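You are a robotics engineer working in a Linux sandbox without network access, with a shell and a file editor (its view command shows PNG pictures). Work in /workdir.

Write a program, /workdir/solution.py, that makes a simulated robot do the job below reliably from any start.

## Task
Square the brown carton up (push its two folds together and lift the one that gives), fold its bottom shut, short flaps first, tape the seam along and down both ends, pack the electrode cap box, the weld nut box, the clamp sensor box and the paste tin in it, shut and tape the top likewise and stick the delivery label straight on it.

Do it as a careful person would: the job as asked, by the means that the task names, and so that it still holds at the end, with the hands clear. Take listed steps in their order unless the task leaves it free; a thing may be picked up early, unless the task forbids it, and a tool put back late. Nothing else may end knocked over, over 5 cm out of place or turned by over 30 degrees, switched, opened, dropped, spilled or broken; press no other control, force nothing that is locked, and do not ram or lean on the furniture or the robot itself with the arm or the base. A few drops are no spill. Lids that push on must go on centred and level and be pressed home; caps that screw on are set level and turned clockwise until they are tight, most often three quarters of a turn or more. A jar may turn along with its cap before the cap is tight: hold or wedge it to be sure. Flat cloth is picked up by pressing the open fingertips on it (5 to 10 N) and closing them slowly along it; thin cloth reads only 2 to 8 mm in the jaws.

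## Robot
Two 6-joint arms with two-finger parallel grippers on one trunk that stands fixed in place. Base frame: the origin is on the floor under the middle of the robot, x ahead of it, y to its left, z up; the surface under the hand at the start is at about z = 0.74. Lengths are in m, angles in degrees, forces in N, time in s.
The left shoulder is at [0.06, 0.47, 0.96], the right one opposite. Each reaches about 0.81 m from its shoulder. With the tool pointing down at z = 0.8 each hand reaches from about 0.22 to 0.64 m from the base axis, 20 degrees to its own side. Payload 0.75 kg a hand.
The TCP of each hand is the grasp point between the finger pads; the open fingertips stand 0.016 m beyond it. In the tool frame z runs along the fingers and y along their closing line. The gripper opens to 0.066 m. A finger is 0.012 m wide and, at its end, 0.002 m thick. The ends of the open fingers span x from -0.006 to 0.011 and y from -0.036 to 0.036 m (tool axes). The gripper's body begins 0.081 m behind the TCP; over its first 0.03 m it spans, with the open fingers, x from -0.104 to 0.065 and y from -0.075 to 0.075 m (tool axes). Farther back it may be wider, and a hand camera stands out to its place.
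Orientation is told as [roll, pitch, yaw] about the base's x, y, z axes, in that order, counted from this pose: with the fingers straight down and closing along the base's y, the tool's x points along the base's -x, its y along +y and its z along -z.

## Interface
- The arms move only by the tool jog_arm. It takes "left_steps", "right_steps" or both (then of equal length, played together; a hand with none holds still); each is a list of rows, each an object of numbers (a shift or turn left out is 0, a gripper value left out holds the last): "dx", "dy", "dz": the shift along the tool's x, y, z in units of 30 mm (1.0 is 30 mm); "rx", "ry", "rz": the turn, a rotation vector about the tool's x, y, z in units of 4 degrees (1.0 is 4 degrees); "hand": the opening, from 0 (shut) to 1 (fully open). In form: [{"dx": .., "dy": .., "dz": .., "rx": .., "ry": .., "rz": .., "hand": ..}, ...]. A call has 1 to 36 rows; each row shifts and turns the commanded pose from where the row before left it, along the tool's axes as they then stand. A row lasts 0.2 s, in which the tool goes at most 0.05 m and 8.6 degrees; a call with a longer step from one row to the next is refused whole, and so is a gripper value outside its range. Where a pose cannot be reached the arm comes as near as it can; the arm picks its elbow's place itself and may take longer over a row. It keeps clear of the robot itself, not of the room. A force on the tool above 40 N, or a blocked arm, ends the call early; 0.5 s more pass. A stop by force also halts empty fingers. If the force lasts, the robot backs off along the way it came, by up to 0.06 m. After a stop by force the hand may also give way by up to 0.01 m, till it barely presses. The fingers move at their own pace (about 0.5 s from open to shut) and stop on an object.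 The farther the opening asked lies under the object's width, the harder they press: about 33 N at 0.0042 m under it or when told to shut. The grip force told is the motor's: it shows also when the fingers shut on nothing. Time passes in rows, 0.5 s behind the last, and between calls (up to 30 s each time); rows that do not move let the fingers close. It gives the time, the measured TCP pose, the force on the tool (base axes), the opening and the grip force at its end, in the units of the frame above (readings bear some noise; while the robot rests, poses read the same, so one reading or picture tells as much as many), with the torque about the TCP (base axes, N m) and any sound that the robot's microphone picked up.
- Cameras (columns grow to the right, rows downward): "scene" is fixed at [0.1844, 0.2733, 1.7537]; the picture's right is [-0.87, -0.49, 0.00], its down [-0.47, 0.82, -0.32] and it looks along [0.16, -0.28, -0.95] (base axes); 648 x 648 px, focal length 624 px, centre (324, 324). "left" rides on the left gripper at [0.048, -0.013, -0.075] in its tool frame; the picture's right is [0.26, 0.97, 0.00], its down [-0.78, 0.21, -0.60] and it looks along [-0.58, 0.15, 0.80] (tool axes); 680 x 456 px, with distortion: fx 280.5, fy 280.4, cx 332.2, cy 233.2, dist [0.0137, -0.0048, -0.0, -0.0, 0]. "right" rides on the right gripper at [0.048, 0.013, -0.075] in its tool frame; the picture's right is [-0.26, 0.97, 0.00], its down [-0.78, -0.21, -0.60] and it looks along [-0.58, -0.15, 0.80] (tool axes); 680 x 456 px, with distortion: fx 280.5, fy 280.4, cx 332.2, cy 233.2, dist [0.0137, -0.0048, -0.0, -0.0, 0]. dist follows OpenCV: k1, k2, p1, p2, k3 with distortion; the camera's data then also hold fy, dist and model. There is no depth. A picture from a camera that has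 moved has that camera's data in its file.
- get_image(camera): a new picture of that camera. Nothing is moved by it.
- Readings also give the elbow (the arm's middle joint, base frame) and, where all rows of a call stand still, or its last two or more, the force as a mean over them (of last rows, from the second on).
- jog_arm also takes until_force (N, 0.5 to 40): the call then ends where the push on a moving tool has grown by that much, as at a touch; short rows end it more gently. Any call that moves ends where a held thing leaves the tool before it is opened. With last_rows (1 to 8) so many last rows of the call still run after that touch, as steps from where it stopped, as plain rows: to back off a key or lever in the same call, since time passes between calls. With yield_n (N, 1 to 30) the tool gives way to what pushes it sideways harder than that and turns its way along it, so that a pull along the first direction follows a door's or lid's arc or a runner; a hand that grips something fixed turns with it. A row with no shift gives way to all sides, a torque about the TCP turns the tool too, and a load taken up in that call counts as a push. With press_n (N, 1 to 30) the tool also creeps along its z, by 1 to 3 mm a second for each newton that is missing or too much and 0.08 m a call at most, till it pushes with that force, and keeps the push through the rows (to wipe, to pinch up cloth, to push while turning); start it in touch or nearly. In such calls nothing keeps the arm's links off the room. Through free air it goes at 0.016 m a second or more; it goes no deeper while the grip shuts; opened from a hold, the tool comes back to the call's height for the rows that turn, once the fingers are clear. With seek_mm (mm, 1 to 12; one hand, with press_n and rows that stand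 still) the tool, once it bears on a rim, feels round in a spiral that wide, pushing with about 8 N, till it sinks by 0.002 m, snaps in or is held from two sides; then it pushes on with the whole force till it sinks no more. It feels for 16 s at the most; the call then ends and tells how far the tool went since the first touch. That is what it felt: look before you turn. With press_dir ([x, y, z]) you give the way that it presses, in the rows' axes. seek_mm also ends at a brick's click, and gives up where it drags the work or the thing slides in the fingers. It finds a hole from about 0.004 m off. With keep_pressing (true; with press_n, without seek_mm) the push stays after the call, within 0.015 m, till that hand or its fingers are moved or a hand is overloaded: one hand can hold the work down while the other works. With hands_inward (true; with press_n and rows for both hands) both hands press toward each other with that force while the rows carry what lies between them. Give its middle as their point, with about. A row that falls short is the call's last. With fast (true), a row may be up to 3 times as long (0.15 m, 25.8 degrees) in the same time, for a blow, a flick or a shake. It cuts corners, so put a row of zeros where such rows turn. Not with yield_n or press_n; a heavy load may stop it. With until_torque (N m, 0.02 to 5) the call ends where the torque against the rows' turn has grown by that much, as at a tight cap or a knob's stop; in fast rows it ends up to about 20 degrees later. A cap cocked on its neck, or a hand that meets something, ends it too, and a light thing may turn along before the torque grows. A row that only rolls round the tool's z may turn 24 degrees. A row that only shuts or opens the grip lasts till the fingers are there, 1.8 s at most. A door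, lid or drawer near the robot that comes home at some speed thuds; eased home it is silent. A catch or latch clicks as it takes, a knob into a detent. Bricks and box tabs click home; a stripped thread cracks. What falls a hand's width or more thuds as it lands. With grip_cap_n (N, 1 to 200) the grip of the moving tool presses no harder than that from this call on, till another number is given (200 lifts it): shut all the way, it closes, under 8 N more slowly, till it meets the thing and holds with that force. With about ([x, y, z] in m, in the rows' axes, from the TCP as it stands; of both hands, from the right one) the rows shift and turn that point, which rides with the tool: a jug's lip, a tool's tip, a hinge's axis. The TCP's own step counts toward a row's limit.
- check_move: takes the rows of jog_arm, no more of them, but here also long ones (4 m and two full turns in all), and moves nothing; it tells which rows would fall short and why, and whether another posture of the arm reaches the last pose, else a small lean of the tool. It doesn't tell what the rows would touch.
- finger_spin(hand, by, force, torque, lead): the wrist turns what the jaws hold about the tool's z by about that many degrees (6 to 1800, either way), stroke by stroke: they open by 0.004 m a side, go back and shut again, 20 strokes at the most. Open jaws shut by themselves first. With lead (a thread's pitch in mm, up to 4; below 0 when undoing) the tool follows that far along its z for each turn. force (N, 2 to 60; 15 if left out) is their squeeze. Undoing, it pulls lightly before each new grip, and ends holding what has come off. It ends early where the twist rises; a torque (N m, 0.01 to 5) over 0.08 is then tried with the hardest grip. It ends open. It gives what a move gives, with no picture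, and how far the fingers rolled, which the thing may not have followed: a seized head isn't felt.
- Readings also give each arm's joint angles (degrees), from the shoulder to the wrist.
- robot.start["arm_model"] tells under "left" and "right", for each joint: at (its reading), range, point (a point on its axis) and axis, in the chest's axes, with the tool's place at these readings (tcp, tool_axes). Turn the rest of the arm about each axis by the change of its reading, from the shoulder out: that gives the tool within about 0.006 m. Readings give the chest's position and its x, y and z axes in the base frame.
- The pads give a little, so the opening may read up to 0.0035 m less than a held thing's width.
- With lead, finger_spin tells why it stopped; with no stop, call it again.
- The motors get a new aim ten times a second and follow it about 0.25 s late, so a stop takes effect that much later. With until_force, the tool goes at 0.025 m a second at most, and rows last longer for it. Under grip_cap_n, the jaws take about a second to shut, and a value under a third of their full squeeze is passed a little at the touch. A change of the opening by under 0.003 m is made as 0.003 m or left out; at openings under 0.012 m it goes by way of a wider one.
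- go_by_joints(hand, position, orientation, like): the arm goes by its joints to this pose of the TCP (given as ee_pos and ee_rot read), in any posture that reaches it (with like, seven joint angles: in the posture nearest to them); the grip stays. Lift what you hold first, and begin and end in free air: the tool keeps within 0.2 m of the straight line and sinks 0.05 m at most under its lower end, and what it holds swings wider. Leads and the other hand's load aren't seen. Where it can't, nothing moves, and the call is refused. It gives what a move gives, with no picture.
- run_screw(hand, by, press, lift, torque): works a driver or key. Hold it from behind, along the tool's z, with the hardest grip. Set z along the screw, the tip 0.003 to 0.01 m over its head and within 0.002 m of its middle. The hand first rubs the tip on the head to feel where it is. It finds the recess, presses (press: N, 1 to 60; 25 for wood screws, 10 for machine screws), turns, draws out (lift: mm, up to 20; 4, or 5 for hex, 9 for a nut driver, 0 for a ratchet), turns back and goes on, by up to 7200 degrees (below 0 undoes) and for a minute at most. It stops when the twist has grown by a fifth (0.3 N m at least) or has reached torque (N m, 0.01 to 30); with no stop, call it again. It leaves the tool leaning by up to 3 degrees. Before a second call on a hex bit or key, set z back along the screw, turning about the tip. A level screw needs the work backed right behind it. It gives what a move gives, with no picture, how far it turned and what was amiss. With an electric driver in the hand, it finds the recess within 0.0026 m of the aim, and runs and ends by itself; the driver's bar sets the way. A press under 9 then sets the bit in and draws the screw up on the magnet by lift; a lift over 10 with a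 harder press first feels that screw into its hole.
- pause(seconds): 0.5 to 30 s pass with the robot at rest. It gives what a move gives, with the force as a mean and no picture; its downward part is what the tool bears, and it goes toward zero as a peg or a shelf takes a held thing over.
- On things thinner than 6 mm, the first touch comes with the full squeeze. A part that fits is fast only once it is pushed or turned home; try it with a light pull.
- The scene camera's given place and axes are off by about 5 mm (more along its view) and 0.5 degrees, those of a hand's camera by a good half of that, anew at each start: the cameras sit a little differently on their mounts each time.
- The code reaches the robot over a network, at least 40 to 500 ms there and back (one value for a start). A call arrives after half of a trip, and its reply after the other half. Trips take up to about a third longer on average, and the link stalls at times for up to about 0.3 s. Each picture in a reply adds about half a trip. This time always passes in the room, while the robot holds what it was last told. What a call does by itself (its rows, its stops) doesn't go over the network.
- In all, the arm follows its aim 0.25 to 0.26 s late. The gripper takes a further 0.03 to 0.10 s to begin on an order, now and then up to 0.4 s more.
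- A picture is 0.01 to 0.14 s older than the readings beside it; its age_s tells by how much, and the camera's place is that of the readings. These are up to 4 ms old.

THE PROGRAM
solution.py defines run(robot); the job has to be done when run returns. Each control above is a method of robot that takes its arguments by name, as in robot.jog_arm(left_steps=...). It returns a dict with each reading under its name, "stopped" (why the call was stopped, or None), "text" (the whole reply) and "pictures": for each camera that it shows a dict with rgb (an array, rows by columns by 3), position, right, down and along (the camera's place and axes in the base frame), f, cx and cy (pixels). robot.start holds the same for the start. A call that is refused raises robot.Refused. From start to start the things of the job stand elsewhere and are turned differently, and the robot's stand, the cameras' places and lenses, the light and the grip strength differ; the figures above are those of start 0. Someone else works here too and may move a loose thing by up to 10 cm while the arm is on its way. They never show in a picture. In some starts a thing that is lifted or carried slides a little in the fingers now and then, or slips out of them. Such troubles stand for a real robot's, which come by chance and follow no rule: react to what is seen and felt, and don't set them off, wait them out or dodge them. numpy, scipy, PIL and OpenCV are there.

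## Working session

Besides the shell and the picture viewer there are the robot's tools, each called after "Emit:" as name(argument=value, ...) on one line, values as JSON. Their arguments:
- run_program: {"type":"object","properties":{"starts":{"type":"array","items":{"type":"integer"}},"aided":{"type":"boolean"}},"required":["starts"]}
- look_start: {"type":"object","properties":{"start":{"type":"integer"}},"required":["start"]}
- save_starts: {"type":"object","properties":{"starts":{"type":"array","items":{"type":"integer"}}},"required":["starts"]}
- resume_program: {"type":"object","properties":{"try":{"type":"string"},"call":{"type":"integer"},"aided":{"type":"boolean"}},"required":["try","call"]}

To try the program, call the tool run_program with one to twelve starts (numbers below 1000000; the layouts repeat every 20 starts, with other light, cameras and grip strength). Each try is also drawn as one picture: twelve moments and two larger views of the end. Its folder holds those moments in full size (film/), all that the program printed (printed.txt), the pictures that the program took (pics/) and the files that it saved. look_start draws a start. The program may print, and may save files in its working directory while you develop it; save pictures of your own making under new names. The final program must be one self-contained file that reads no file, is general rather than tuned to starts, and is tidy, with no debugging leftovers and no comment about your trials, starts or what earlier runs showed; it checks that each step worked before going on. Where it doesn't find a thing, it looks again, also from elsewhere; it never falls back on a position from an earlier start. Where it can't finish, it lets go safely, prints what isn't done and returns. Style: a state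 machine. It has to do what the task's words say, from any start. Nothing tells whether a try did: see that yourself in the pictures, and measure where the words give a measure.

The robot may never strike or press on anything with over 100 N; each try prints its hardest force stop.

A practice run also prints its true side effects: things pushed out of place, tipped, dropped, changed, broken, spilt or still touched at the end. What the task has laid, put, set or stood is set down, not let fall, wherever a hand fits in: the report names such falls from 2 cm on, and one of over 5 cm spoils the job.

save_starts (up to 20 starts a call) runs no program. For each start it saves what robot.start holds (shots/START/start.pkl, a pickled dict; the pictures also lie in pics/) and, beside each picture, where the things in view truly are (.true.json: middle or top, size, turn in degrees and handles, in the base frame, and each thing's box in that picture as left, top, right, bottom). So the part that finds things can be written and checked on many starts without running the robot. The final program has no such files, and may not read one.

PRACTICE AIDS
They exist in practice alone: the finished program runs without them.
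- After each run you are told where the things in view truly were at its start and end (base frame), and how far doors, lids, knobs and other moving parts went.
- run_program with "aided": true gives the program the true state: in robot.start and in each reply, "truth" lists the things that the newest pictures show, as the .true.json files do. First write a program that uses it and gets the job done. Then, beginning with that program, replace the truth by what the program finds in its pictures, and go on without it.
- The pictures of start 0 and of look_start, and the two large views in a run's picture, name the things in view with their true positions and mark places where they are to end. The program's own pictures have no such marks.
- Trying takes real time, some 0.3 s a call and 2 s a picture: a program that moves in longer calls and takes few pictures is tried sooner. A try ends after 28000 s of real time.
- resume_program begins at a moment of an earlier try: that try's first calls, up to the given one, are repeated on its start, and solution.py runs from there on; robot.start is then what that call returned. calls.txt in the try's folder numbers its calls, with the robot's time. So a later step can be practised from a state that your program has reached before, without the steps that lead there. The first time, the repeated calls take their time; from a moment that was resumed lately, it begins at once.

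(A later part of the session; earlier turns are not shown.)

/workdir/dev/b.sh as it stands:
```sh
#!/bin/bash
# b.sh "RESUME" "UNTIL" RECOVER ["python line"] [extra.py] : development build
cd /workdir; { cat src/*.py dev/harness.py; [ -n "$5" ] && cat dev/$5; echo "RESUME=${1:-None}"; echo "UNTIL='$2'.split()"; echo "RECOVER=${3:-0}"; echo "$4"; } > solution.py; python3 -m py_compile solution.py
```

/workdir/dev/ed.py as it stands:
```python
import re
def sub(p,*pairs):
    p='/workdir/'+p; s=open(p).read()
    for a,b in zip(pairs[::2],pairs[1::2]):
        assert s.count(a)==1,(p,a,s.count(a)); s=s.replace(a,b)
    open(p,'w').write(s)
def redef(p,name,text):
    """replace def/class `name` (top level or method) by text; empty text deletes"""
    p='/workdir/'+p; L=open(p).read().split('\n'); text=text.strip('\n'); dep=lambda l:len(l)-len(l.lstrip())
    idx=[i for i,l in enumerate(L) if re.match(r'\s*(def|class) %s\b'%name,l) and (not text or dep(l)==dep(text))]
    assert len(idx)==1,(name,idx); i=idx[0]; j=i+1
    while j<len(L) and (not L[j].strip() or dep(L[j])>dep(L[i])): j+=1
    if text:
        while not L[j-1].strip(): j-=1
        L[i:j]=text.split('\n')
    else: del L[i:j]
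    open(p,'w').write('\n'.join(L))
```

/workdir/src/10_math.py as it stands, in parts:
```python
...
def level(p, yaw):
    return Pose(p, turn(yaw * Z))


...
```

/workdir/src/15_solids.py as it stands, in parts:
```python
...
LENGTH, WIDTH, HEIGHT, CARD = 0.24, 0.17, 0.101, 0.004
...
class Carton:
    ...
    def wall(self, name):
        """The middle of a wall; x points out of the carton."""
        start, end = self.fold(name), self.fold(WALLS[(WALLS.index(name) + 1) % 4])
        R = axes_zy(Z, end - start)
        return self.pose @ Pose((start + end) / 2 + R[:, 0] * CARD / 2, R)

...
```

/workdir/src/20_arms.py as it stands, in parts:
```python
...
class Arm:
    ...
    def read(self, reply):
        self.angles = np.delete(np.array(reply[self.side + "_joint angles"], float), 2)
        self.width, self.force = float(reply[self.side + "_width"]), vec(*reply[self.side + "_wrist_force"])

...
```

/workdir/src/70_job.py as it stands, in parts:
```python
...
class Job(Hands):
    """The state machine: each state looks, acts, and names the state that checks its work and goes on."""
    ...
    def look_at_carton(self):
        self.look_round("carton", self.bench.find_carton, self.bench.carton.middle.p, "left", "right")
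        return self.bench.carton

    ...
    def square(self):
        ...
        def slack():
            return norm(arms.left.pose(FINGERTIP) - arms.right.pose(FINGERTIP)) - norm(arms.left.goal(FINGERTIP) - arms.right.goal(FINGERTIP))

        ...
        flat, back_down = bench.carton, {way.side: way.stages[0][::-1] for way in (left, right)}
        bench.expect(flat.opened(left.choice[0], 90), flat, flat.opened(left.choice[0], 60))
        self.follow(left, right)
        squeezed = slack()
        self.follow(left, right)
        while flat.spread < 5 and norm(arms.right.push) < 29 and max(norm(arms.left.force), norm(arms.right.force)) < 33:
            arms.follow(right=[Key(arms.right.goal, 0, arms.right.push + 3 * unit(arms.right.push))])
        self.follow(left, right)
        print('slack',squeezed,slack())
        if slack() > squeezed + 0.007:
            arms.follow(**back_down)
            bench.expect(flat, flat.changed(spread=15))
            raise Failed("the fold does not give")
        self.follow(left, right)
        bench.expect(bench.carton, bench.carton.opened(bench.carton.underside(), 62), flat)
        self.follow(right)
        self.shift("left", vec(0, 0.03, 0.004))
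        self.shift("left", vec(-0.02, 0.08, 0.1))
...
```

```bash
cd /workdir; cat src/30_views.py src/40_fit.py
```

```text
# ---------------------------------------------------------------- cameras and their calibration

CAMERAS = ("left", "right", "scene")
CAMERA_ON_TOOL = {side: Pose((0.048, s * 0.013, -0.075), axes_zx((-0.58, -s * 0.15, 0.80), vec(-s * 0.26, 0.97, 0)))
                  for side, s in SIDES.items()}
ARM_SPREAD = [1.0, 0.6, 0.6, 3.0, 2.0, 3.0] + [0.003] * 3
MOUNT_SPREAD = {camera: [0.007] * 3 + [0.6] * 3 if camera == "scene" else [0.003] * 3 + [0.3] * 3 for camera in CAMERAS}
WOBBLE = [0.0005] * 3 + [0.06] * 3


class View:
    """A picture freed of distortion. Its pose has x to the right, y downward and z along the line of sight."""

    def __init__(self, camera, picture, angles=None):
        self.camera, self.angles = camera, angles
        self.focal = vec(picture["f"], picture.get("fy", picture["f"]))
        self.centre = vec(picture["cx"], picture["cy"]) - 0.5
        self.rgb = np.ascontiguousarray(picture["rgb"])
        if "dist" in picture:
            lens = np.column_stack([np.diag([*self.focal, 0])[:, :2], [*self.centre, 1]])
            self.rgb = cv2.undistort(self.rgb, lens, np.array(picture["dist"], float))
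        self.size = np.array(self.rgb.shape[1::-1])
        self.told = self.pose = Pose(picture["position"], axes_zx(picture["along"], np.array(picture["right"])))
        self.table, self.maps = None, {}

    def correct(self, errors):
        """Allow for six joint zeros, the shift of the shoulder, and the shift and turn of the camera on its mount."""
        self.pose = self.told @ Pose(errors[9:12], turn(errors[12:]))
        if self.angles is not None:
            read, true = forward(self.camera, self.angles), forward(self.camera, self.angles + errors[:6])
            self.pose = true @ read.inverse() @ self.pose + errors[6:9]

    def depths(self, points):
        return (points - self.pose.p) @ self.pose.R[:, 2]

    def pixels(self, points):
        local = (points - self.pose.p) @ self.pose.R
        return self.centre + self.focal * local[..., :2] / np.maximum(local[..., 2:], 0.01)

    def rays(self, pixels):
        flat = (np.asarray(pixels, float) - self.centre) / self.focal
        rays = np.concatenate([flat, np.ones_like(flat[..., :1])], -1) @ self.pose.R.T
        return rays / np.linalg.norm(rays, axis=-1, keepdims=True)

    def on_level(self, pixels, z):
        """Where the pixels' rays meet the level plane at height z."""
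        rays = self.rays(pixels)
        return self.pose.p + rays * (z - self.pose.p[2]) / np.minimum(rays[..., 2:], -1e-3)

    def shows(self, pixels, border=4):
        return np.all((pixels > border) & (pixels < self.size - 1 - border), axis=-1)


def features(view):
    grey = cv2.cvtColor(view.rgb, cv2.COLOR_RGB2GRAY)
    lit = cv2.GaussianBlur(grey, (0, 0), 6) > 0.4 * np.percentile(grey, 85)
    mask = cv2.erode(lit.astype(np.uint8), np.ones((5, 5)))
    spots, looks = cv2.SIFT_create(2500, contrastThreshold=0.02).detectAndCompute(grey, mask)
    if looks is None:
        return np.zeros((0, 2)), np.zeros((0, 128), np.float32)
    return np.array([spot.pt for spot in spots]) - 0.25, np.sqrt(looks / looks.sum(1, keepdims=True))


def meeting_point(origins, rays):
    """The point nearest to some rays, and how widely they fan out."""
    across = np.eye(3) - rays[:, :, None] * rays[:, None, :]
    total = across.sum(0)
    return np.linalg.solve(total + 1e-9 * np.eye(3), np.einsum("nij,nj->i", across, origins)), np.linalg.eigvalsh(total)[0]


def landmarks(views):
    """Spots seen in several views: their places, and rows of (view, landmark, column, row) for each sighting."""
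    found = [features(view) for view in views]
    links = []
    first = np.cumsum([0] + [len(pixels) for pixels, _ in found])
    for i, j in zip(*np.triu_indices(len(views), 1)):
        if min(len(found[i][0]), len(found[j][0])) < 12:
            continue
        pairs = np.array([(a.queryIdx, a.trainIdx) for a, b in cv2.BFMatcher().knnMatch(found[i][1], found[j][1], k=2)
                          if a.distance < 0.75 * b.distance])
        if len(pairs) >= 12:
            flat = [(found[k][0][pairs[:, n]] - views[k].centre) / views[k].focal for n, k in enumerate((i, j))]
            agree = cv2.findEssentialMat(*flat, np.eye(3), cv2.RANSAC, 0.999, 1 / 280)[1]
            if agree is not None and agree.sum() >= 12:
                links += list(pairs[agree.ravel() > 0] + first[[i, j]])
    links = np.array(links, int).reshape(-1, 2)
    groups = connected_components(sparse.coo_matrix((np.ones(len(links)), links.T), shape=(first[-1],) * 2))[1]
    owners = np.repeat(np.arange(len(views)), np.diff(first))
    pixels = np.vstack([pixels for pixels, _ in found])
    places, sightings = [], []
    for group in np.flatnonzero(np.bincount(groups) >= 2):
        members = np.flatnonzero(groups == group)
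        seen = [(views[owners[m]], pixels[m]) for m in members]
        place, fan = meeting_point(np.array([v.pose.p for v, _ in seen]), np.array([v.rays(px) for v, px in seen]))
        if (len(set(owners[members])) == len(members) and fan > 0.02 and norm(place - (0.5, 0, 0.85)) < 0.7
                and all(norm(v.pixels(place) - px) < 0.15 * v.focal[0] for v, px in seen)):
            sightings += [(owners[m], len(places), *pixels[m]) for m in members]
            places.append(place)
    return np.array(places).reshape(-1, 3), np.array(sightings).reshape(-1, 4)


def adjust(views, places, sightings, pinned=()):
    """Fit the arms' errors and the cameras' mounts so that all views agree on the landmarks.

    The heights of the `pinned` landmarks are known. Sets the views' poses; gives a row of errors for each
    of CAMERAS, the landmarks' places and, for each view, how many of its sightings agree.
    """
    seer, mark = sightings[:, :2].astype(int).T
    owner = np.array([CAMERAS.index(view.camera) for view in views])
    focal, centre = np.array([v.focal for v in views])[seer], np.array([v.centre for v in views])[seer]
    loose = np.full(places.shape, 0.3)
    loose[list(pinned), 2] = 0.002
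    spread = np.concatenate([*(ARM_SPREAD + MOUNT_SPREAD[camera] for camera in CAMERAS), WOBBLE * len(views), loose.ravel()])
    state = np.zeros(len(spread))
    errors = state[:45].reshape(-1, 15)
    wobble = state[45:-places.size].reshape(-1, 6)
    drift = state[-places.size:].reshape(-1, 3)
    columns = np.hstack([15 * owner[seer, None] + np.arange(15), 45 + 6 * seer[:, None] + np.arange(6),
                         45 + wobble.size + 3 * mark[:, None] + np.arange(3)])
    for tolerance in np.geomspace(20, 0.6, 18):
        effects = np.zeros((len(views), 6, 21))
        for view, own, shaken, effect in zip(views, errors[owner], wobble, effects):
            view.correct(own + np.r_[np.zeros(9), shaken])
            effect[:, 9:] = np.tile(np.kron(np.diag([1, np.pi / 180]), view.pose.R), 2)
            if view.angles is not None:
                _, points, axes = chain(view.camera, view.angles + own[:6])
                effect[:, :6] = np.radians(np.hstack([np.cross(axes, view.pose.p - points), axes]).T)
                effect[:3, 6:9] = np.eye(3)
        axes = np.array([view.pose.R.T for view in views])[seer]
        offset = (places + drift)[mark] - np.array([view.pose.p for view in views])[seer]
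        local = np.einsum("nij,nj->ni", axes, offset)
        depth = np.maximum(local[:, 2:], 0.05)
        miss = centre + focal * local[:, :2] / depth - sightings[:, 2:]
        by_place = (axes[:, :2] - (local[:, :2] / depth)[:, :, None] * axes[:, 2:]) * (focal / depth)[:, :, None]
        by_pose = np.concatenate([-by_place, np.cross(by_place, offset[:, None])], 2)
        weight = 2 / np.sqrt(1 + (miss ** 2).sum(1) / tolerance ** 2)
        slopes = np.concatenate([by_pose @ effects[seer], by_place], 2) * weight[:, None, None]
        system = sparse.csr_matrix((slopes.ravel(), np.repeat(columns, 2, 0).ravel(), np.arange(0, slopes.size + 1, 24)),
                                   shape=(miss.size, len(state)))
        state -= spsolve((system.T @ system + sparse.diags(spread ** -2)).tocsc(),
                         system.T @ (miss * weight[:, None]).ravel() + state / spread ** 2)
    agreeing = np.linalg.norm(miss, axis=1) < 1
    sure = np.bincount(mark, agreeing) >= np.maximum(np.bincount(mark) - 1, 3)
    return errors, np.where(sure[:, None], places + drift, np.nan), np.bincount(seer, agreeing)


# ---------------------------------------------------------------- fitting shapes to pictures

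TABLE_MIDDLE = vec(0.42, -0.1)
HUES = {"card": vec(0.18, -0.19), "orange": vec(0.42, -0.36), "green": vec(-0.4, -0.16), "blue": vec(-0.35, 0.38),
        "yellow": vec(0.1, -0.55), "red": vec(0.85, 0.05), "tape": vec(0.4, -0.7)}


def tones(view):
    """Logarithms of red over green, blue over green and green for each pixel."""
    red, green, blue = cv2.split(np.log(cv2.GaussianBlur(view.rgb.astype(np.float32), (0, 0), 0.7) + 2))
    return np.dstack([red - green, blue - green, green])


def table_tone(views):
    """The tone in which a camera shows the bare table."""
    places = np.mgrid[0.2:0.62:0.015, -0.7:0.55:0.015, TABLE:TABLE + 1].reshape(3, -1).T
    seen = []
    for view in views:
        pixels = view.pixels(places)
        columns, rows = pixels[view.shows(pixels) & (view.depths(places) > 0.05)].round().astype(int).T
        seen.append(tones(view)[rows, columns])
    seen = np.vstack(seen)
    seen = seen[seen[:, 2] > np.percentile(seen[:, 2], 90) - 0.5]
    tone = np.median(seen, 0)
    for radius in (0.12, 0.06, 0.04):
        tone = np.median(seen[np.linalg.norm(seen[:, :2] - tone[:2], axis=1) < radius], 0)
    return tone


def likeness(view, colour):
    """For each pixel: 1 where it has that colour, -1 where it has not, 0 where a dark part of the robot may hide it."""
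    if colour not in view.maps:
        tone = tones(view) - view.table
        chroma, light = tone[..., :2], tone[..., 2]
        dark = (light < -0.6) & (chroma[..., 1] > -0.07) & (np.abs(chroma[..., 0]) < 0.2) | (light < -2.0)
        if colour == "white":
            table = np.exp(view.table[2] + vec(view.table[0], 0, view.table[1]))
            level = (view.rgb / table).astype(np.float32)
            like = np.clip(5 * (np.minimum(level[..., 2], 1.15 * level[..., 0]) - 1.15), -5, 1.5)
        elif colour == "gun":
            like = np.maximum(likeness(view, "red"), likeness(view, "tape"))
            like[(chroma[..., 0] > 0.4) & (chroma[..., 1] < 0.1)] = 1
        else:
            hue = HUES[colour]
            along, across = chroma @ hue / (hue @ hue), np.abs(chroma @ vec(-hue[1], hue[0])) / (hue @ hue)
            least = 0.7 if colour == "orange" else 0.5
            like = np.clip((along - least) / 0.25, -1, np.clip((0.2 + 0.25 * along - across) / 0.06, -1, 1))
            like[dark | (along > 2.6) & (colour == "card")] = 0
        view.maps[colour] = like.astype(np.float32)
    return view.maps[colour]


def sample(image, pixels):
    pixels = pixels.astype(np.float32)
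    return cv2.remap(image, pixels[..., 0], pixels[..., 1], cv2.INTER_LINEAR)


def silhouette(pieces, size):
    """A mask of the convex hulls of some sets of pixels."""
    mask = np.zeros(size[::-1], np.uint8)
    for pixels in pieces:
        cv2.fillConvexPoly(mask, cv2.convexHull(np.round(16 * np.clip(pixels, -1e4, 1e4)).astype(np.int32)), 1, shift=4)
    return mask


def coverage(view, colour, pieces):
    """The area of some convex pieces that shows in a colour, less the area that does not."""
    mask = silhouette([view.pixels(piece) for piece in pieces if view.depths(piece).min() > 0.02], view.size)
    return float((likeness(view, colour) * mask).sum() * (view.depths(np.vstack(pieces)).mean() / view.focal[0]) ** 2)


def search(view, colour, shape, around, radius, yaws, border=None, cell=0.0025):
    """The best match of a level shape within `radius` of a place: (x, y, yaw) and its merit, 1 at the most.

    The shape has `colour` inside, and round it another one or, if given, that of `border`.
    """
    base = np.vstack(shape(vec(*around[:2], 0)))
    height = base[:, 2].mean()

    def footprint(points):
        rays = points - view.pose.p
        return ((view.pose.p + rays * (height - view.pose.p[2]) / rays[:, 2:])[:, :2] - around[:2]) / cell

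    if view.pose.p[2] < base[:, 2].max() + max(0.05, np.ptp(base[:, 2])):
        return None, -np.inf
    half = int(1.1 * np.linalg.norm(footprint(base), axis=1).max()) + 7
    steps = np.arange(-half - int(radius / cell), half + int(radius / cell) + 1) * cell
    ground = np.stack([*np.meshgrid(around[0] + steps, around[1] + steps), np.full((len(steps),) * 2, height)], -1)
    pixels = np.where(view.depths(ground)[..., None] > 0.03, view.pixels(ground), -9)
    within = sample(likeness(view, colour), pixels)
    if colour == "white":
        within = np.clip(cv2.morphologyEx(within, cv2.MORPH_CLOSE, np.ones((3, 3))), -1, 1)
    beside = -within if border is None else sample(likeness(view, border), pixels)
    best = (None, -np.inf)
    for yaw in yaws:
        inside = silhouette([footprint(piece) + half for piece in shape(vec(*around[:2], yaw))], (2 * half + 1,) * 2)
        ring = cv2.dilate(inside, np.ones((9, 9) if border is None else (5, 5))) - inside
        merits = sum(cv2.matchTemplate(image, (part / (2 * part.sum())).astype(np.float32), cv2.TM_CCORR)
                     for image, part in ((within, inside), (beside, ring)))
        _, merit, _, (column, row) = cv2.minMaxLoc(merits)
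        if merit > best[1]:
            best = (vec(*ground[row + half, column + half, :2], yaw), merit)
    return best


def outline(view, pieces):
    """Points on the outline of some convex pieces, as mixtures of their corners, and the outward normals there."""
    first = np.cumsum([0] + [len(piece) for piece in pieces])
    ahead = [i for i, piece in enumerate(pieces) if view.depths(piece).min() > 0.02]
    corners = view.pixels(np.vstack(pieces))
    mixtures, normals = [np.zeros((0, first[-1]))], [np.zeros((0, 2))]
    for i in ahead:
        hull = first[i] + cv2.convexHull(corners[first[i]:first[i + 1]].astype(np.float32), returnPoints=False).ravel()
        for a, b in zip(hull, np.roll(hull, -1)):
            edge = corners[b] - corners[a]
            count = min(int(norm(edge) / 4 + 0.6), 60)
            mixture = np.zeros((count, first[-1]))
            mixture[:, b] = (np.arange(count) + 0.5) / max(count, 1)
            mixture[:, a] = 1 - mixture[:, b]
            mixtures.append(mixture)
            normals.append(np.tile(vec(edge[1], -edge[0]) / max(norm(edge), 1e-9), (count, 1)))
    mixtures, normals = np.vstack(mixtures), np.vstack(normals)
    pixels = view.pixels(mixtures @ np.vstack(pieces))
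    mixtures, normals, pixels = (part[view.shows(pixels, 8)] for part in (mixtures, normals, pixels))
    if len(pixels):
        mask = silhouette([corners[first[i]:first[i + 1]] for i in ahead], view.size)
        free = ~sample(mask, pixels[:, None] + normals[:, None] * vec(2, 4, 6)[:, None]).any(1)
        mixtures, normals = mixtures[free], normals[free]
    return mixtures, normals


def edge_offsets(like, pixels, normals, reach):
    """How far along each normal the nearest strong step from 1 to -1 lies, and whether there is one."""
    steps = np.arange(-np.ceil(reach.max()) - 4, np.ceil(reach.max()) + 4.1, 0.5)
    profiles = sample(like, pixels[:, None] + normals[:, None] * steps[:, None])
    kernel = np.r_[np.ones(5), 0, -np.ones(5)] / 5
    drops = cv2.filter2D(profiles, -1, kernel[None].astype(np.float32))
    peaks = (drops >= np.roll(drops, 1, 1)) & (drops >= np.roll(drops, -1, 1)) & (drops > 1.1)
    peaks &= np.abs(steps) <= reach[:, None]
    best = np.argmax(peaks * (drops + 1 - np.abs(steps) / reach[:, None]), 1)
    near = np.maximum(drops - 0.8 * drops[np.arange(len(best)), best, None], 0) * (np.abs(steps - steps[best, None]) < 2)
    return (near * steps).sum(1) / np.maximum(near.sum(1), 1e-9), peaks.any(1)


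def fit(views, colour, shape, guess, spread, reach=0.015):
    """Adjust a shape's values till its outline lies on the edges in the views.

    `shape(values)` gives convex pieces as arrays of corners; `spread` tells how far each value may be off.
    Gives the values and, for each view, the share of the unhidden outline that agrees.
    """
    guess, spread = np.array(guess, float), np.array(spread, float)
    change, shares = np.zeros(len(guess)), np.zeros(len(views))
    for limit in np.geomspace(reach, 0.003, 6):
        values = guess + spread * change
        pieces = shape(values)
        corners = np.vstack(pieces)
        moved = [np.vstack(shape(values + 0.01 * step)) for step in np.diag(spread)]
        slopes, misses = [np.zeros((0, len(guess)))], [np.zeros(0)]
        for i, view in enumerate(views):
            mixtures, normals = outline(view, pieces)
            shares[i] = 0
            if len(normals) < 8:
                continue
            like = likeness(view, colour)
            pixels = view.pixels(mixtures @ corners)
            scale = view.depths(mixtures @ corners) / view.focal[0]
            offsets, found = edge_offsets(like, pixels, normals, np.maximum(limit / scale, 2))
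            sides = sample(like, pixels[:, None] + normals[:, None] * vec(-3, 3)[:, None])
            shares[i] = found.sum() / max(np.sum(found | (np.abs(sides).min(1) > 0.3)), len(found) / 3)
            if shares[i] > 0.4:
                slope = [((view.pixels(mixtures @ shifted) - pixels) * normals).sum(1) for shifted in moved]
                slopes.append((100 * np.array(slope) * scale).T[found])
                misses.append((offsets * scale)[found])
        slopes, misses, step = np.vstack(slopes), np.concatenate(misses), np.zeros(len(guess))
        for _ in range(6):
            weights = 1 / (0.002 ** 2 + (limit / 4) ** 2) / (1 + ((misses - slopes @ step) / (limit / 3)) ** 2)
            step = np.linalg.solve(slopes.T * weights @ slopes + np.eye(len(guess)), slopes.T * weights @ misses - change)
        change += step
    return guess + spread * change, shares


def locate(views, colour, shape, known, yaws, least, border=None, reach=0.006):
    """(x, y, yaw) of a level shape, at the place that the views bear out best; None if they do not show it.

    A shape with a `known` place is looked for there first, and then round about it.
    """
    if known is not None:
        place, shares = fit(views, colour, shape, known, (0.01, 0.01, 8), reach)
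        if shares.max() > 0.8:
            return place
    best = (0.6, None)
    for view in views:
        guess, merit = search(view, colour, shape, *((TABLE_MIDDLE, 0.6) if known is None else (known, 0.22)), yaws, border)
        if merit > least / 2:
            guess, merit = search(view, colour, shape, guess, np.ptp(np.vstack(shape(guess)), axis=0).max() / 2, yaws, border)
        if merit > least:
            place, shares = fit(views, colour, shape, guess, (0.01, 0.01, 8), reach)
            best = max(best, (shares[shares > 0.55].sum(), place), key=lambda found: found[0])
        if best[0] > 0.75 * min(len(views), 4):
            break
    return best[1]
```

```bash
cd /workdir; cat src/60_bench.py; ls runs | tail -20; ls dev
```

```text
# ---------------------------------------------------------------- what lies on the bench

class Bench:
    """What the cameras have shown of the things on the table."""

    def __init__(self, robot, arms):
        self.robot, self.arms = robot, arms
        self.errors, self.tones = {}, {}
        self.carton = self.gun = self.label = None
        self.items = packing_list()
        self.fixtures, self.feeder, self.doubts = [BACK_WALL], [], []

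    def picture(self, camera):
        picture = self.robot.get_image(camera=camera)["pictures"][camera]
        view = View(camera, picture, self.arms[camera].angles if camera in SIDES else None)
        if self.errors:
            view.correct(self.errors[camera])
            view.table = self.tones[camera]
        return view

    def pictures(self, *cameras):
        return [self.picture(camera) for camera in ("scene", *cameras)]

    def calibrate(self, views):
        """Find the errors of the arms and cameras from overlapping views. Gives the landmarks seen."""
        places, sightings = landmarks(views)
        if len(places) < 100:
            raise Failed("the pictures have too little in common")
        errors, places, agreeing = adjust(views, places, sightings)
        self.errors = dict(zip(CAMERAS, errors))
        for camera in CAMERAS:
            own = [view for view in views if view.camera == camera]
            self.tones[camera] = table_tone(own)
            for view in own:
                view.table = self.tones[camera]
        for side in SIDES:
            self.arms[side].recalibrate(self.errors[side][:6], self.errors[side][6:9])
        return places[~np.isnan(places[:, 0])]

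    def things(self, *without):
        """The solids of all that stands on the table."""
        solids = self.fixtures + self.feeder
        if "items" not in without:
            solids += [item.solid() for item in self.items if item.pose and item not in without]
        if self.carton and "carton" not in without:
            solids += self.carton.solids()
        if self.gun and "gun" not in without:
            solids += [part.moved(self.gun) for part in GUN_PARTS]
        if self.label and "label" not in without:
            solids.append(Solid(self.label, LABEL_SIZE))
        return solids

    def dropped(self, thing, pose):
        """Note that a thing has fallen from a pose, and is to be looked for under it."""
        if isinstance(thing, Item):
            thing.pose = thing.resting(place_of(pose))
        else:
            self.gun = gun_resting(place_of(pose))

    def find_leaflet(self, spots):
        """The leaning leaflet, as the plane on which most of the high landmarks lie."""
        spots = spots[(spots[:, 2] > TABLE + 0.09) & (spots[:, 2] < TABLE + 0.28) & (spots[:, 0] > 0.4) & (spots[:, 1] < 0.15)]
        best = (0, None, None)
        for yaw in range(-30, 31, 2):
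            R = turn(yaw * Z) @ turn(LEAFLET_LEAN * Y)
            local = (spots - TABLE * Z) @ R
            near = np.abs(local[:, 0] - local[:, :1]) < 0.005
            if len(spots) and near.sum(1).max() > best[0]:
                best = (near.sum(1).max(), R, local[near[near.sum(1).argmax()]])
        count, R, local = best
        if count < 15:
            return False
        depth, (low, high) = np.median(local[:, 0]), np.percentile(local[:, 1], (2, 98))
        slack = max(LEAFLET_WIDTH - (high - low), 0.02) * 0.6
        foot = Pose(TABLE * Z + level((0, 0, 0), heading(R[:, 0]))(depth / cosd(LEAFLET_LEAN) * X), R)
        self.fixtures.append(span((0, 0.2), (low - slack, high + slack), (0, LEAFLET_HEIGHT)).moved(foot))
        return True

    def find_item(self, item, views):
        place = locate(views, "white", item.label, place_of(item.pose), [0] if item.round else range(0, 180, 10), 0.1, item.colour)
        if place is not None:
            item.pose = item.resting(place)
        return place is not None

    def find_gun(self, views):
        place = locate(views, "red", lambda place: gun_pieces(gun_resting(place)), place_of(self.gun), range(0, 360, 8), 0.5, reach=0.012)
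        if place is not None:
            self.gun = gun_resting(place)
        return place is not None

    def find_label(self, views):
        place = locate(views, "white", lambda place: [Solid(label_resting(place), LABEL_SIZE).corners()], place_of(self.label),
                       range(-90, 90, 6), 0.6)
        if place is not None:
            self.label = label_resting(place)
            self.feeder = [FEEDER.moved(self.label)]
        return place is not None

    def find_flat_carton(self, views):
        flat = Carton((0, 0, 0), lying=True, spread=FLAT)
        place = locate(views, "card", lambda place: flat.changed(place=place).pieces(), self.carton and self.carton.place,
                       range(-60, 61, 4), 0.5, reach=0.012)
        if place is not None:
            self.carton = flat.changed(place=place)
        return place is not None

    def expect(self, carton, *otherwise):
        """Note how the carton should be after a move, and how else it may be till it is seen again."""
        self.carton, self.doubts = carton, list(otherwise)

    def find_carton(self, views):
        """Fit each shape that the carton may have, and keep the one that covers most card and least else."""
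        def fitted(carton, place):
            def shaped(values):
                return carton.changed(place=values[:3], spread=values[3], flaps=values[4:])

            doubt = [0.01, 0.01, 4, 0.5 if carton.sealed else 6] + [0.1 if carton.lying else 6] * 4
            values, shares = fit(views, "card", lambda values: shaped(values).pieces(), [*place, carton.spread, *carton.flaps], doubt, 0.02)
            return np.sort(shares)[-2:].mean(), shaped(values)

        def searched(carton):
            yaws = carton.place[2] + np.arange(-40, 41, 5)
            place, _ = search(views[0], "card", lambda place: carton.changed(place=place).pieces(), carton.place, 0.16, yaws, cell=0.004)
            return carton.place if place is None else place

        guesses = [self.carton] + self.doubts
        found = [fitted(guess, guess.place) for guess in guesses]
        if max(share for share, _ in found) < 0.85:
            found += [fitted(guess, searched(guess)) for guess in guesses]
        share, carton = max(found, key=lambda option: sum(coverage(view, "card", option[1].pieces()) for view in views))
        if share > 0.6:
            self.expect(carton)
        return share > 0.6

    def find_grip(self, views, grip):
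        """The right tool's pose in the axes of the gun that it holds, which was `grip`; None if the views do not show it."""
        def shifted(values):
            return grip @ Pose(values[:3], turn(values[3:]))

        def pieces(values):
            return gun_pieces(self.arms.right.pose @ shifted(values).inverse(), True)

        found = [fit(views, "gun", pieces, (0, 0, 0, 0, droop, 0), (0.005, 0.002, 0.003, 1, 5, 1.5), 0.02) for droop in (0, 14, 28, 42)]
        values, shares = max(found, key=lambda option: sum(coverage(view, "gun", pieces(option[0])) for view in views))
        return shifted(values) if shares.max() > 0.6 else None

    def untaped(self, views):
        """The parts of the seam and the end walls that, in all views which face them, look like the card beside them."""
        def contrast(view, point, normal):
            spots = self.carton.pose(point + np.outer(np.r_[-0.012:0.0121:0.004, -0.06:-0.039:0.005, 0.04:0.061:0.005], X))
            pixels = view.pixels(spots)
            if not view.shows(pixels).all() or unit(view.pose.p - spots[0]) @ self.carton.pose.R @ normal < 0.2:
                return 0
            strip, *flanks = (np.median(part, 0) for part in np.split(sample(tones(view), pixels[None])[0], (7, 12)))
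            return min(norm((strip - flank) * (1, 1, 0.4)) for flank in flanks)

        stations = {"seam": [(vec(0, y, HALF_HEIGHT), Z) for y in np.linspace(-0.105, 0.105, 8)],
                    **{side + " end": [(vec(0, -s * HALF_LENGTH, HALF_HEIGHT - depth), -s * Y) for depth in (0.015, 0.035)]
                       for side, s in SIDES.items()}}
        print({part: [[round(contrast(view, *station),2) for view in views] for station in stations[part]] for part in stations})
        return [part for part in stations if any(max(contrast(view, *station) for view in views) < 0.12 for station in stations[part])]
075_start7
076_start7
077_start7
078_start7
079_start7
080_start7
081_start7
082_start7
083_start7
084_start7
085_start7
086_start7
087_start7
088_start7
089_start7
090_start7
091_start12
091_start7
092_start12
093_start12
b.sh
cal1.py
cal2.py
col.py
core.py
crop.py
design.py
det1.py
det2.py
det3.py
det4.py
det5.py
det6.py
det7.py
dry.py
drylabel.py
e1.py
e10.py
e11.py
e12.py
e13.py
e14.py
e15.py
e16.py
e17.py
e18.py
e19.py
e2.py
e20.py
e21.py
e22.py
e23.py
e24.py
e25.py
e26.py
e27.py
e28.py
e29.py
e2b.py
e3.py
e4.py
e5.py
e6.py
e7.py
e8.py
e9.py
ed.py
fit.py
fit2.py
fit3.py
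fric.py
g1.py
g2.py
harness.py
hooks.py
lay.py
lay0.pkl
lay1.pkl
lay10.pkl
lay11.pkl
lay12.pkl
lay13.pkl
lay14.pkl
lay15.pkl
lay16.pkl
lay17.pkl
lay18.pkl
lay19.pkl
lay2.pkl
lay2.py
lay3.pkl
lay4.pkl
lay5.pkl
lay6.pkl
lay7.pkl
lay8.pkl
lay9.pkl
laydraw.py
laydraw2.py
lib.py
mk.sh
mk2.sh
mont.py
off.py
ov.py
sfm.py
spot.py
spot2.py
spot3.py
spot4.py
stiff.py
two.sh
vis.py
x1.py
x2.py
x3.py
x4.py
x5.py
x6.py
x7.py
x8.py
x9.py
```

```bash
cd /workdir; cat > dev/x10.py <<'EOF'
def _stand(self):
    self.look_at_carton(); return 'label'
Job.stand=_stand
Job.label_place=lambda self: level((*self.bench.carton.wall('back').p[:2], self.bench.carton.wall('back').p[2]+CARD/2), self.bench.carton.place[2]-90)
EOF
dev/b.sh "('091_start12',45)" "" 0 "TRACE={'label':(2,('scene','left')),'stick':(4,('scene',))}" x10.py
```

```text
(no output)
```

Emit:
resume_program(try="091_start12", call=45, aided=true)

```text
start 12: the program ran to its end; ended at 347 s after 117 calls; force stops 0; side effects: none; picture: runs/094_start12/film.png
truly, at the start (base frame, m): brown carton middle [0.402, -0.218, 0.742], turned -92.0 degrees; electrode cap box middle [0.409, -0.033, 0.754], turned -128.0 degrees; brown carton inside top [0.357, -0.217, 0.828], turned -92.0 degrees; weld nut box middle [0.495, 0.184, 0.759], turned -4.0 degrees; clamp sensor box middle [0.275, 0.072, 0.757], turned -5.0 degrees; paste tin middle [0.325, 0.145, 0.758], turned -176.0 degrees; delivery label middle [0.519, 0.019, 0.815], turned -100.0 degrees; brown carton back top flap middle [0.491, -0.391, 0.752], turned to 0.0 degrees (shut 90.0, open 0.0); brown carton back wall middle [0.397, -0.388, 0.752], turned to 178.0 degrees (shut 90.0, open 0.0); brown carton back bottom flap middle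 [0.304, -0.386, 0.752], turned to 0.0 degrees (shut 90.0, open 0.0); brown carton front top flap middle [0.496, -0.221, 0.742], turned to 0.0 degrees (shut 90.0, open 0.0); brown carton left top flap middle [0.493, -0.186, 0.749], turned to 0.0 degrees (shut 90.0, open 0.0); label feeder middle [0.545, 0.014, 0.777], turned -100.0 degrees; brown carton left wall middle [0.403, -0.183, 0.749], turned to 2.0 degrees (shut 90.0, open 0.0); leaflet middle [0.711, -0.312, 0.873], turned -97.0 degrees; brown carton front bottom flap middle [0.308, -0.216, 0.742], turned to 0.0 degrees (shut 90.0, open 0.0)
truly, at the end (base frame, m): electrode cap box middle [0.242, 0.207, 0.754], turned 31.0 degrees; weld nut box middle [0.495, 0.184, 0.759], turned -4.0 degrees; clamp sensor box middle [0.275, 0.072, 0.757], turned -5.0 degrees; paste tin middle [0.325, 0.145, 0.758], turned -176.0 degrees; delivery label middle [0.358, -0.245, 0.916], turned 177.0 degrees; brown carton back wall middle [0.36, -0.249, 0.914], turned to 97.3 degrees (shut 90.0, open 0.0); brown carton back top flap middle [0.453, -0.253, 0.914], turned to 0.0 degrees (shut 90.0, open 0.0); brown carton back bottom flap middle [0.266, -0.245, 0.914], turned to 0.0 degrees (shut 90.0, open 0.0); brown carton right wall middle [0.355, -0.36, 0.828], turned to 82.7 degrees (shut 90.0, open 0.0); brown carton right top flap middle [0.445, -0.364, 0.828], turned to 0.0 degrees (shut 90.0, open 0.0); brown carton right bottom flap middle [0.265, -0.356, 0.828], turned to 0.0 degrees (shut 90.0, open 0.0); brown carton left wall middle [0.365, -0.117, 0.828], turned to 82.7 degrees (shut 90.0, open 0.0); brown carton left top flap middle [0.455, -0.121, 0.828], turned to -0.0 degrees (shut 90.0, open 0.0); brown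 carton left bottom flap middle [0.275, -0.113, 0.828], turned to 0.0 degrees (shut 90.0, open 0.0); brown carton front bottom flap middle [0.267, -0.224, 0.742], turned to 0.1 degrees (shut 90.0, open 0.0); leaflet middle [0.711, -0.312, 0.873], turned -97.0 degrees
truly, parts that move: brown carton back top flap turns from 90 (shut) to 0 (open) degrees: 0 at the start, 0 to 0 on the way, 0 at the end; brown carton back wall turns from 90 (shut) to 0 (open) degrees: 178 at the start, 46.5 to 178 on the way, 97.3 at the end; brown carton back bottom flap turns from 90 (shut) to 0 (open) degrees: 0 at the start, 0 to 0 on the way, 0 at the end; brown carton front top flap turns from 90 (shut) to 0 (open) degrees: 0 at the start, 0 to 0.2 on the way, 0.2 at the end; brown carton left top flap turns from 90 (shut) to 0 (open) degrees: 0 at the start, 0 to 0 on the way, -0 at the end; brown carton left wall turns from 90 (shut) to 0 (open) degrees: 2 at the start, 2 to 133.5 on the way, 82.7 at the end; brown carton front bottom flap turns from 90 (shut) to 0 (open) degrees: 0 at the start, 0 to 0.1 on the way, 0.1 at the end; brown carton left bottom flap turns from 90 (shut) to 0 (open) degrees: 0 at the start, 0 to 0.1 on the way, 0 at the end
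```

```bash
cd /workdir; cut -c1-170 runs/094_start12/log.txt; ls runs/094_start12/pics | wc -l
```

```text
#45 t0 cpu0 pic0 == square
   #45 enter l 0.4 (P[350,-240,740][180,0,178],30,-0.03,40) r 1.0 (P[350,-240,740][180,0,178],0,-0.01)
   #50 t144 flat_carton ok (395,-303,-1.6) sp2 [0,0,0,0] | (400,-303,-1.7) z747 sp2.0
slack -0.009564332818624677 -0.00596838980145481
#65 t201 cpu2 pic3 == stand
   #70 t212 carton ok (358,-228,-2.9) sp91 [0,0,0,0] | (362,-228,-2.4) z828 sp90.5
#70 t212 cpu2 pic6 == label
   #70 enter l 0.5 28
   #75 t221 label ok (517,20,-9.3) | [519,19,815] -100.0
     #78 k1 l[445,22,833] e[0,0,1] F[-6,10,6] w29.9 (362,-228,-2.4) z828 sp90.5
     #81 k2 l[463,24,824] e[0,0,2] F[-7,10,4] w29.9 (362,-228,-2.4) z828 sp90.5
     #85 k1 l[473,23,931] e[1,1,-1] F[6,-9,-6] w0.0 (362,-228,-2.4) z828 sp90.5
#85 t231 cpu2 pic14 == stick
   #85 enter l 0.9 30
     #90 k0 l[357,-185,1018] e[1,1,4] F[0,0,-6] w0.0 (362,-228,-2.4) z828 sp90.5
     #96 k3 l[355,-174,945] e[-1,1,-1] F[9,-11,-4] w0.0 (362,-228,-2.4) z828 sp90.3
     #98 k4 l[356,-173,938] e[-1,-1,6] F[1,1,4] w0.0 (362,-228,-2.4) z828 sp90.4
     #101 k3 r[354,-274,932] e[-1,0,-1] F[2,0,11] w40.0 (362,-228,-2.4) z828 sp90.3
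     #103 k7 r[356,-250,933] e[0,-1,-1] F[1,1,6] w40.0 (362,-228,-2.4) z828 sp90.3
     #105 k11 r[357,-225,941] e[-1,-1,0] F[-9,-7,-3] w40.0 (362,-228,-2.4) z828 sp90.3
     #107 k13 r[358,-225,932] e[0,-1,-1] F[5,4,15] w39.8 (362,-228,-2.4) z828 sp90.4
     #109 k2 l[360,-93,972] e[-1,0,0] F[8,-13,-4] w12.2 (362,-227,-2.3) z828 sp90.7
     #111 k0 r[356,-224,979] e[-2,0,-2] F[0,1,-7] w40.0 (362,-229,-2.1) z828 sp89.3
   #112 enter r 1.0 (0,0)
     #116 k3 r[354,-278,932] e[-2,-3,-2] F[-3,-1,9] w0.0 (362,-229,-2.1) z828 sp89.3
     #118 k7 r[356,-262,934] e[-1,-1,0] F[2,1,5] w0.0 (362,-229,-2.1) z828 sp89.1
     #120 k11 r[356,-249,943] e[-1,-2,1] F[-8,-7,-2] w0.0 (362,-230,-2.1) z828 sp88.8
     #122 k15 r[356,-249,941] e[-1,-2,-1] F[2,0,-8] w0.0 (362,-230,-2.1) z828 sp88.6
     #124 k19 r[356,-236,933] e[-2,-3,-3] F[-4,-3,-4] w0.0 (362,-230,-2.1) z828 sp88.2
     #126 k23 r[357,-221,932] e[-1,-2,-2] F[1,1,11] w0.0 (362,-230,-2.1) z828 sp88.2
     #128 k27 r[358,-206,934] e[-1,0,0] F[2,1,5] w0.0 (362,-231,-2.1) z828 sp88.0
     #130 k31 r[358,-194,942] e[-2,-2,0] F[-8,-8,-2] w0.0 (362,-231,-2.1) z828 sp87.7
     #132 k35 r[358,-193,941] e[-1,-2,-1] F[1,0,-7] w0.0 (362,-231,-2.1) z828 sp87.4
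     #134 k38 r[359,-179,932] e[-2,-1,-2] F[2,1,11] w0.0 (362,-231,-2.1) z828 sp87.4
     #136 k0 r[358,-178,980] e[-2,-1,-2] F[0,0,-6] w0.0 (362,-233,-2.1) z828 sp86.5
   #136 enter r 1.0 (0,0)
     #139 k3 r[354,-278,933] e[-1,-3,-1] F[-3,-1,9] w55.4 (362,-233,-2.1) z828 sp86.5
     #141 k7 r[355,-262,934] e[-1,-1,0] F[2,1,4] w55.7 (362,-233,-2.1) z828 sp86.2
     #143 k11 r[356,-249,942] e[-1,-2,0] F[-8,-6,-4] w55.7 (361,-234,-2.3) z828 sp85.7
     #145 k15 r[355,-249,941] e[-1,-2,-1] F[0,0,-7] w55.7 (361,-235,-2.3) z828 sp85.3
     #147 k19 r[355,-237,933] e[-3,-3,-3] F[-3,-3,-5] w55.7 (361,-236,-2.4) z828 sp84.9
     #149 k23 r[356,-220,932] e[-2,-1,-2] F[4,5,13] w55.4 (361,-236,-2.4) z828 sp84.9
     #151 k27 r[358,-207,934] e[-1,-1,0] F[2,2,5] w55.7 (361,-236,-2.3) z828 sp84.4
     #153 k31 r[358,-193,943] e[-1,-2,1] F[-9,-8,-2] w55.7 (361,-237,-2.3) z828 sp84.0
     #155 k35 r[358,-194,941] e[-1,-2,-1] F[1,1,-6] w55.7 (361,-238,-1.9) z828 sp83.4
     #157 k38 r[358,-179,931] e[-2,-2,-3] F[2,1,11] w55.7 (361,-238,-1.9) z828 sp83.4
     #159 k0 r[358,-179,981] e[-2,-2,-1] F[1,0,-7] w55.7 (361,-238,-1.9) z828 sp82.7
not done: square the carton up, shut and tape the bottom, pack the electrode cap box, pack the weld nut box, pack the clamp sensor box, pack the paste tin, shut and tape 
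end #162 t346 cpu3
100
```

View /workdir/runs/094_start12/film.png

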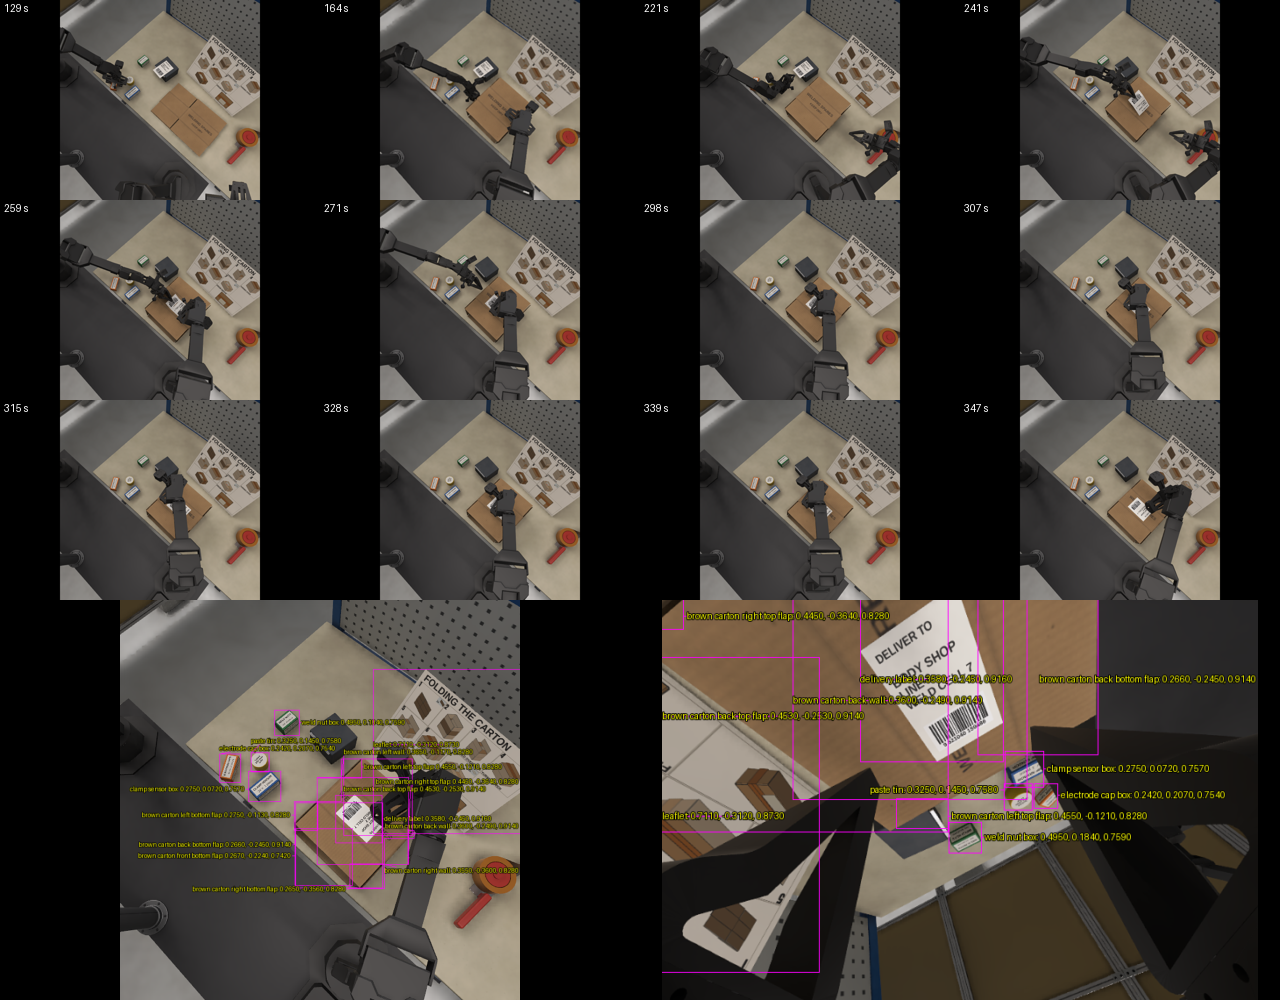

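```bash
cd /workdir; ls runs/094_start12/pics | grep png | tr '\n' ' '; cat dev/mont.py
```

```text
066_scene.png 067_left.png 068_right.png 091_scene.png 092_left.png 093_right.png 097_scene.png 098_left.png 100_scene.png 101_left.png 103_scene.png 104_left.png 107_scene.png 108_left.png 113_scene.png 115_scene.png 116_left.png 117_right.png 119_scene.png 121_scene.png 124_scene.png 126_scene.png 128_scene.png 130_scene.png 132_scene.png 134_scene.png 140_scene.png 142_scene.png 144_scene.png 146_scene.png 148_scene.png 150_scene.png 152_scene.png 154_scene.png 156_scene.png 158_scene.png 160_scene.png 163_scene.png 165_scene.png 167_scene.png 169_scene.png 171_scene.png 173_scene.png 175_scene.png 177_scene.png 179_scene.png 181_scene.png 183_scene.png 185_scene.png 186_right.png import sys,glob
from PIL import Image
# usage: mont.py cols scale files...   (file may be name:l,t,r,b)
cols=int(sys.argv[1]); sc=float(sys.argv[2]); ims=[]
for f in sys.argv[3:]:
    c=None
    if ':' in f: f,c=f.split(':'); c=tuple(map(int,c.split(',')))
    for g in sorted(glob.glob(f)):
        im=Image.open(g).convert('RGB')
        if c: im=im.crop(c)
        ims.append(im.resize((int(im.width*sc),int(im.height*sc)),Image.LANCZOS))
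w=max(i.width for i in ims); h=max(i.height for i in ims)
M=Image.new('RGB',(w*min(cols,len(ims)),h*((len(ims)+cols-1)//cols)))
for k,i in enumerate(ims): M.paste(i,((k%cols)*w,(k//cols)*h))
M.save('/workdir/v/a.png')
```

```bash
cd /workdir; R=runs/094_start12/pics; python3 dev/mont.py 3 0.62 $R/098_left.png $R/101_left.png $R/104_left.png $R/108_left.png $R/116_left.png $R/117_right.png $R/186_right.png
```

```text
(no output)
```

View /workdir/v/a.png

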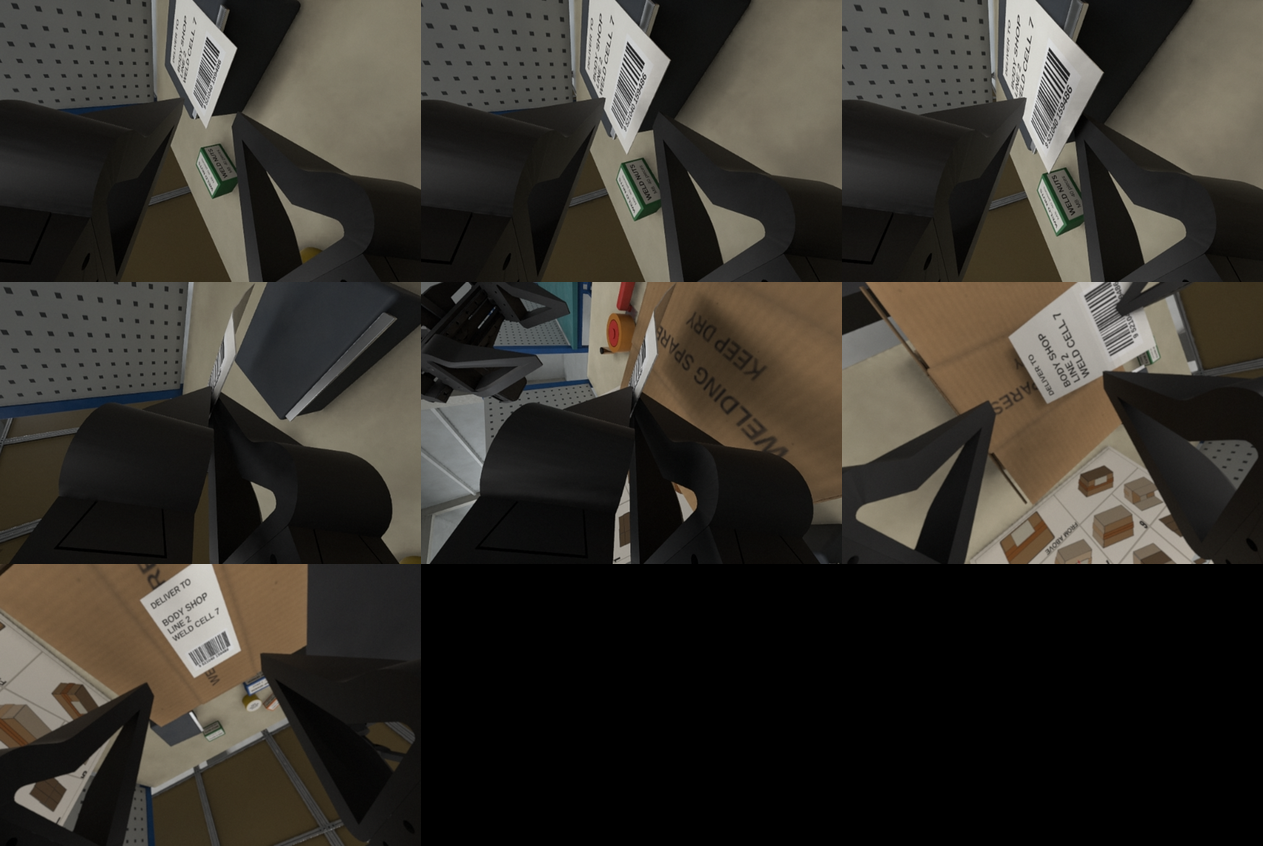

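```bash
cd /workdir; python3 - <<'EOF'
exec(open('/workdir/dev/ed.py').read())
sub('src/70_job.py',"        print('slack',squeezed,slack())\n","        print('   slack %.1f'%(1000*(slack()-squeezed)))\n")
EOF
dev/b.sh None "" 1
```

```text
(no output)
```

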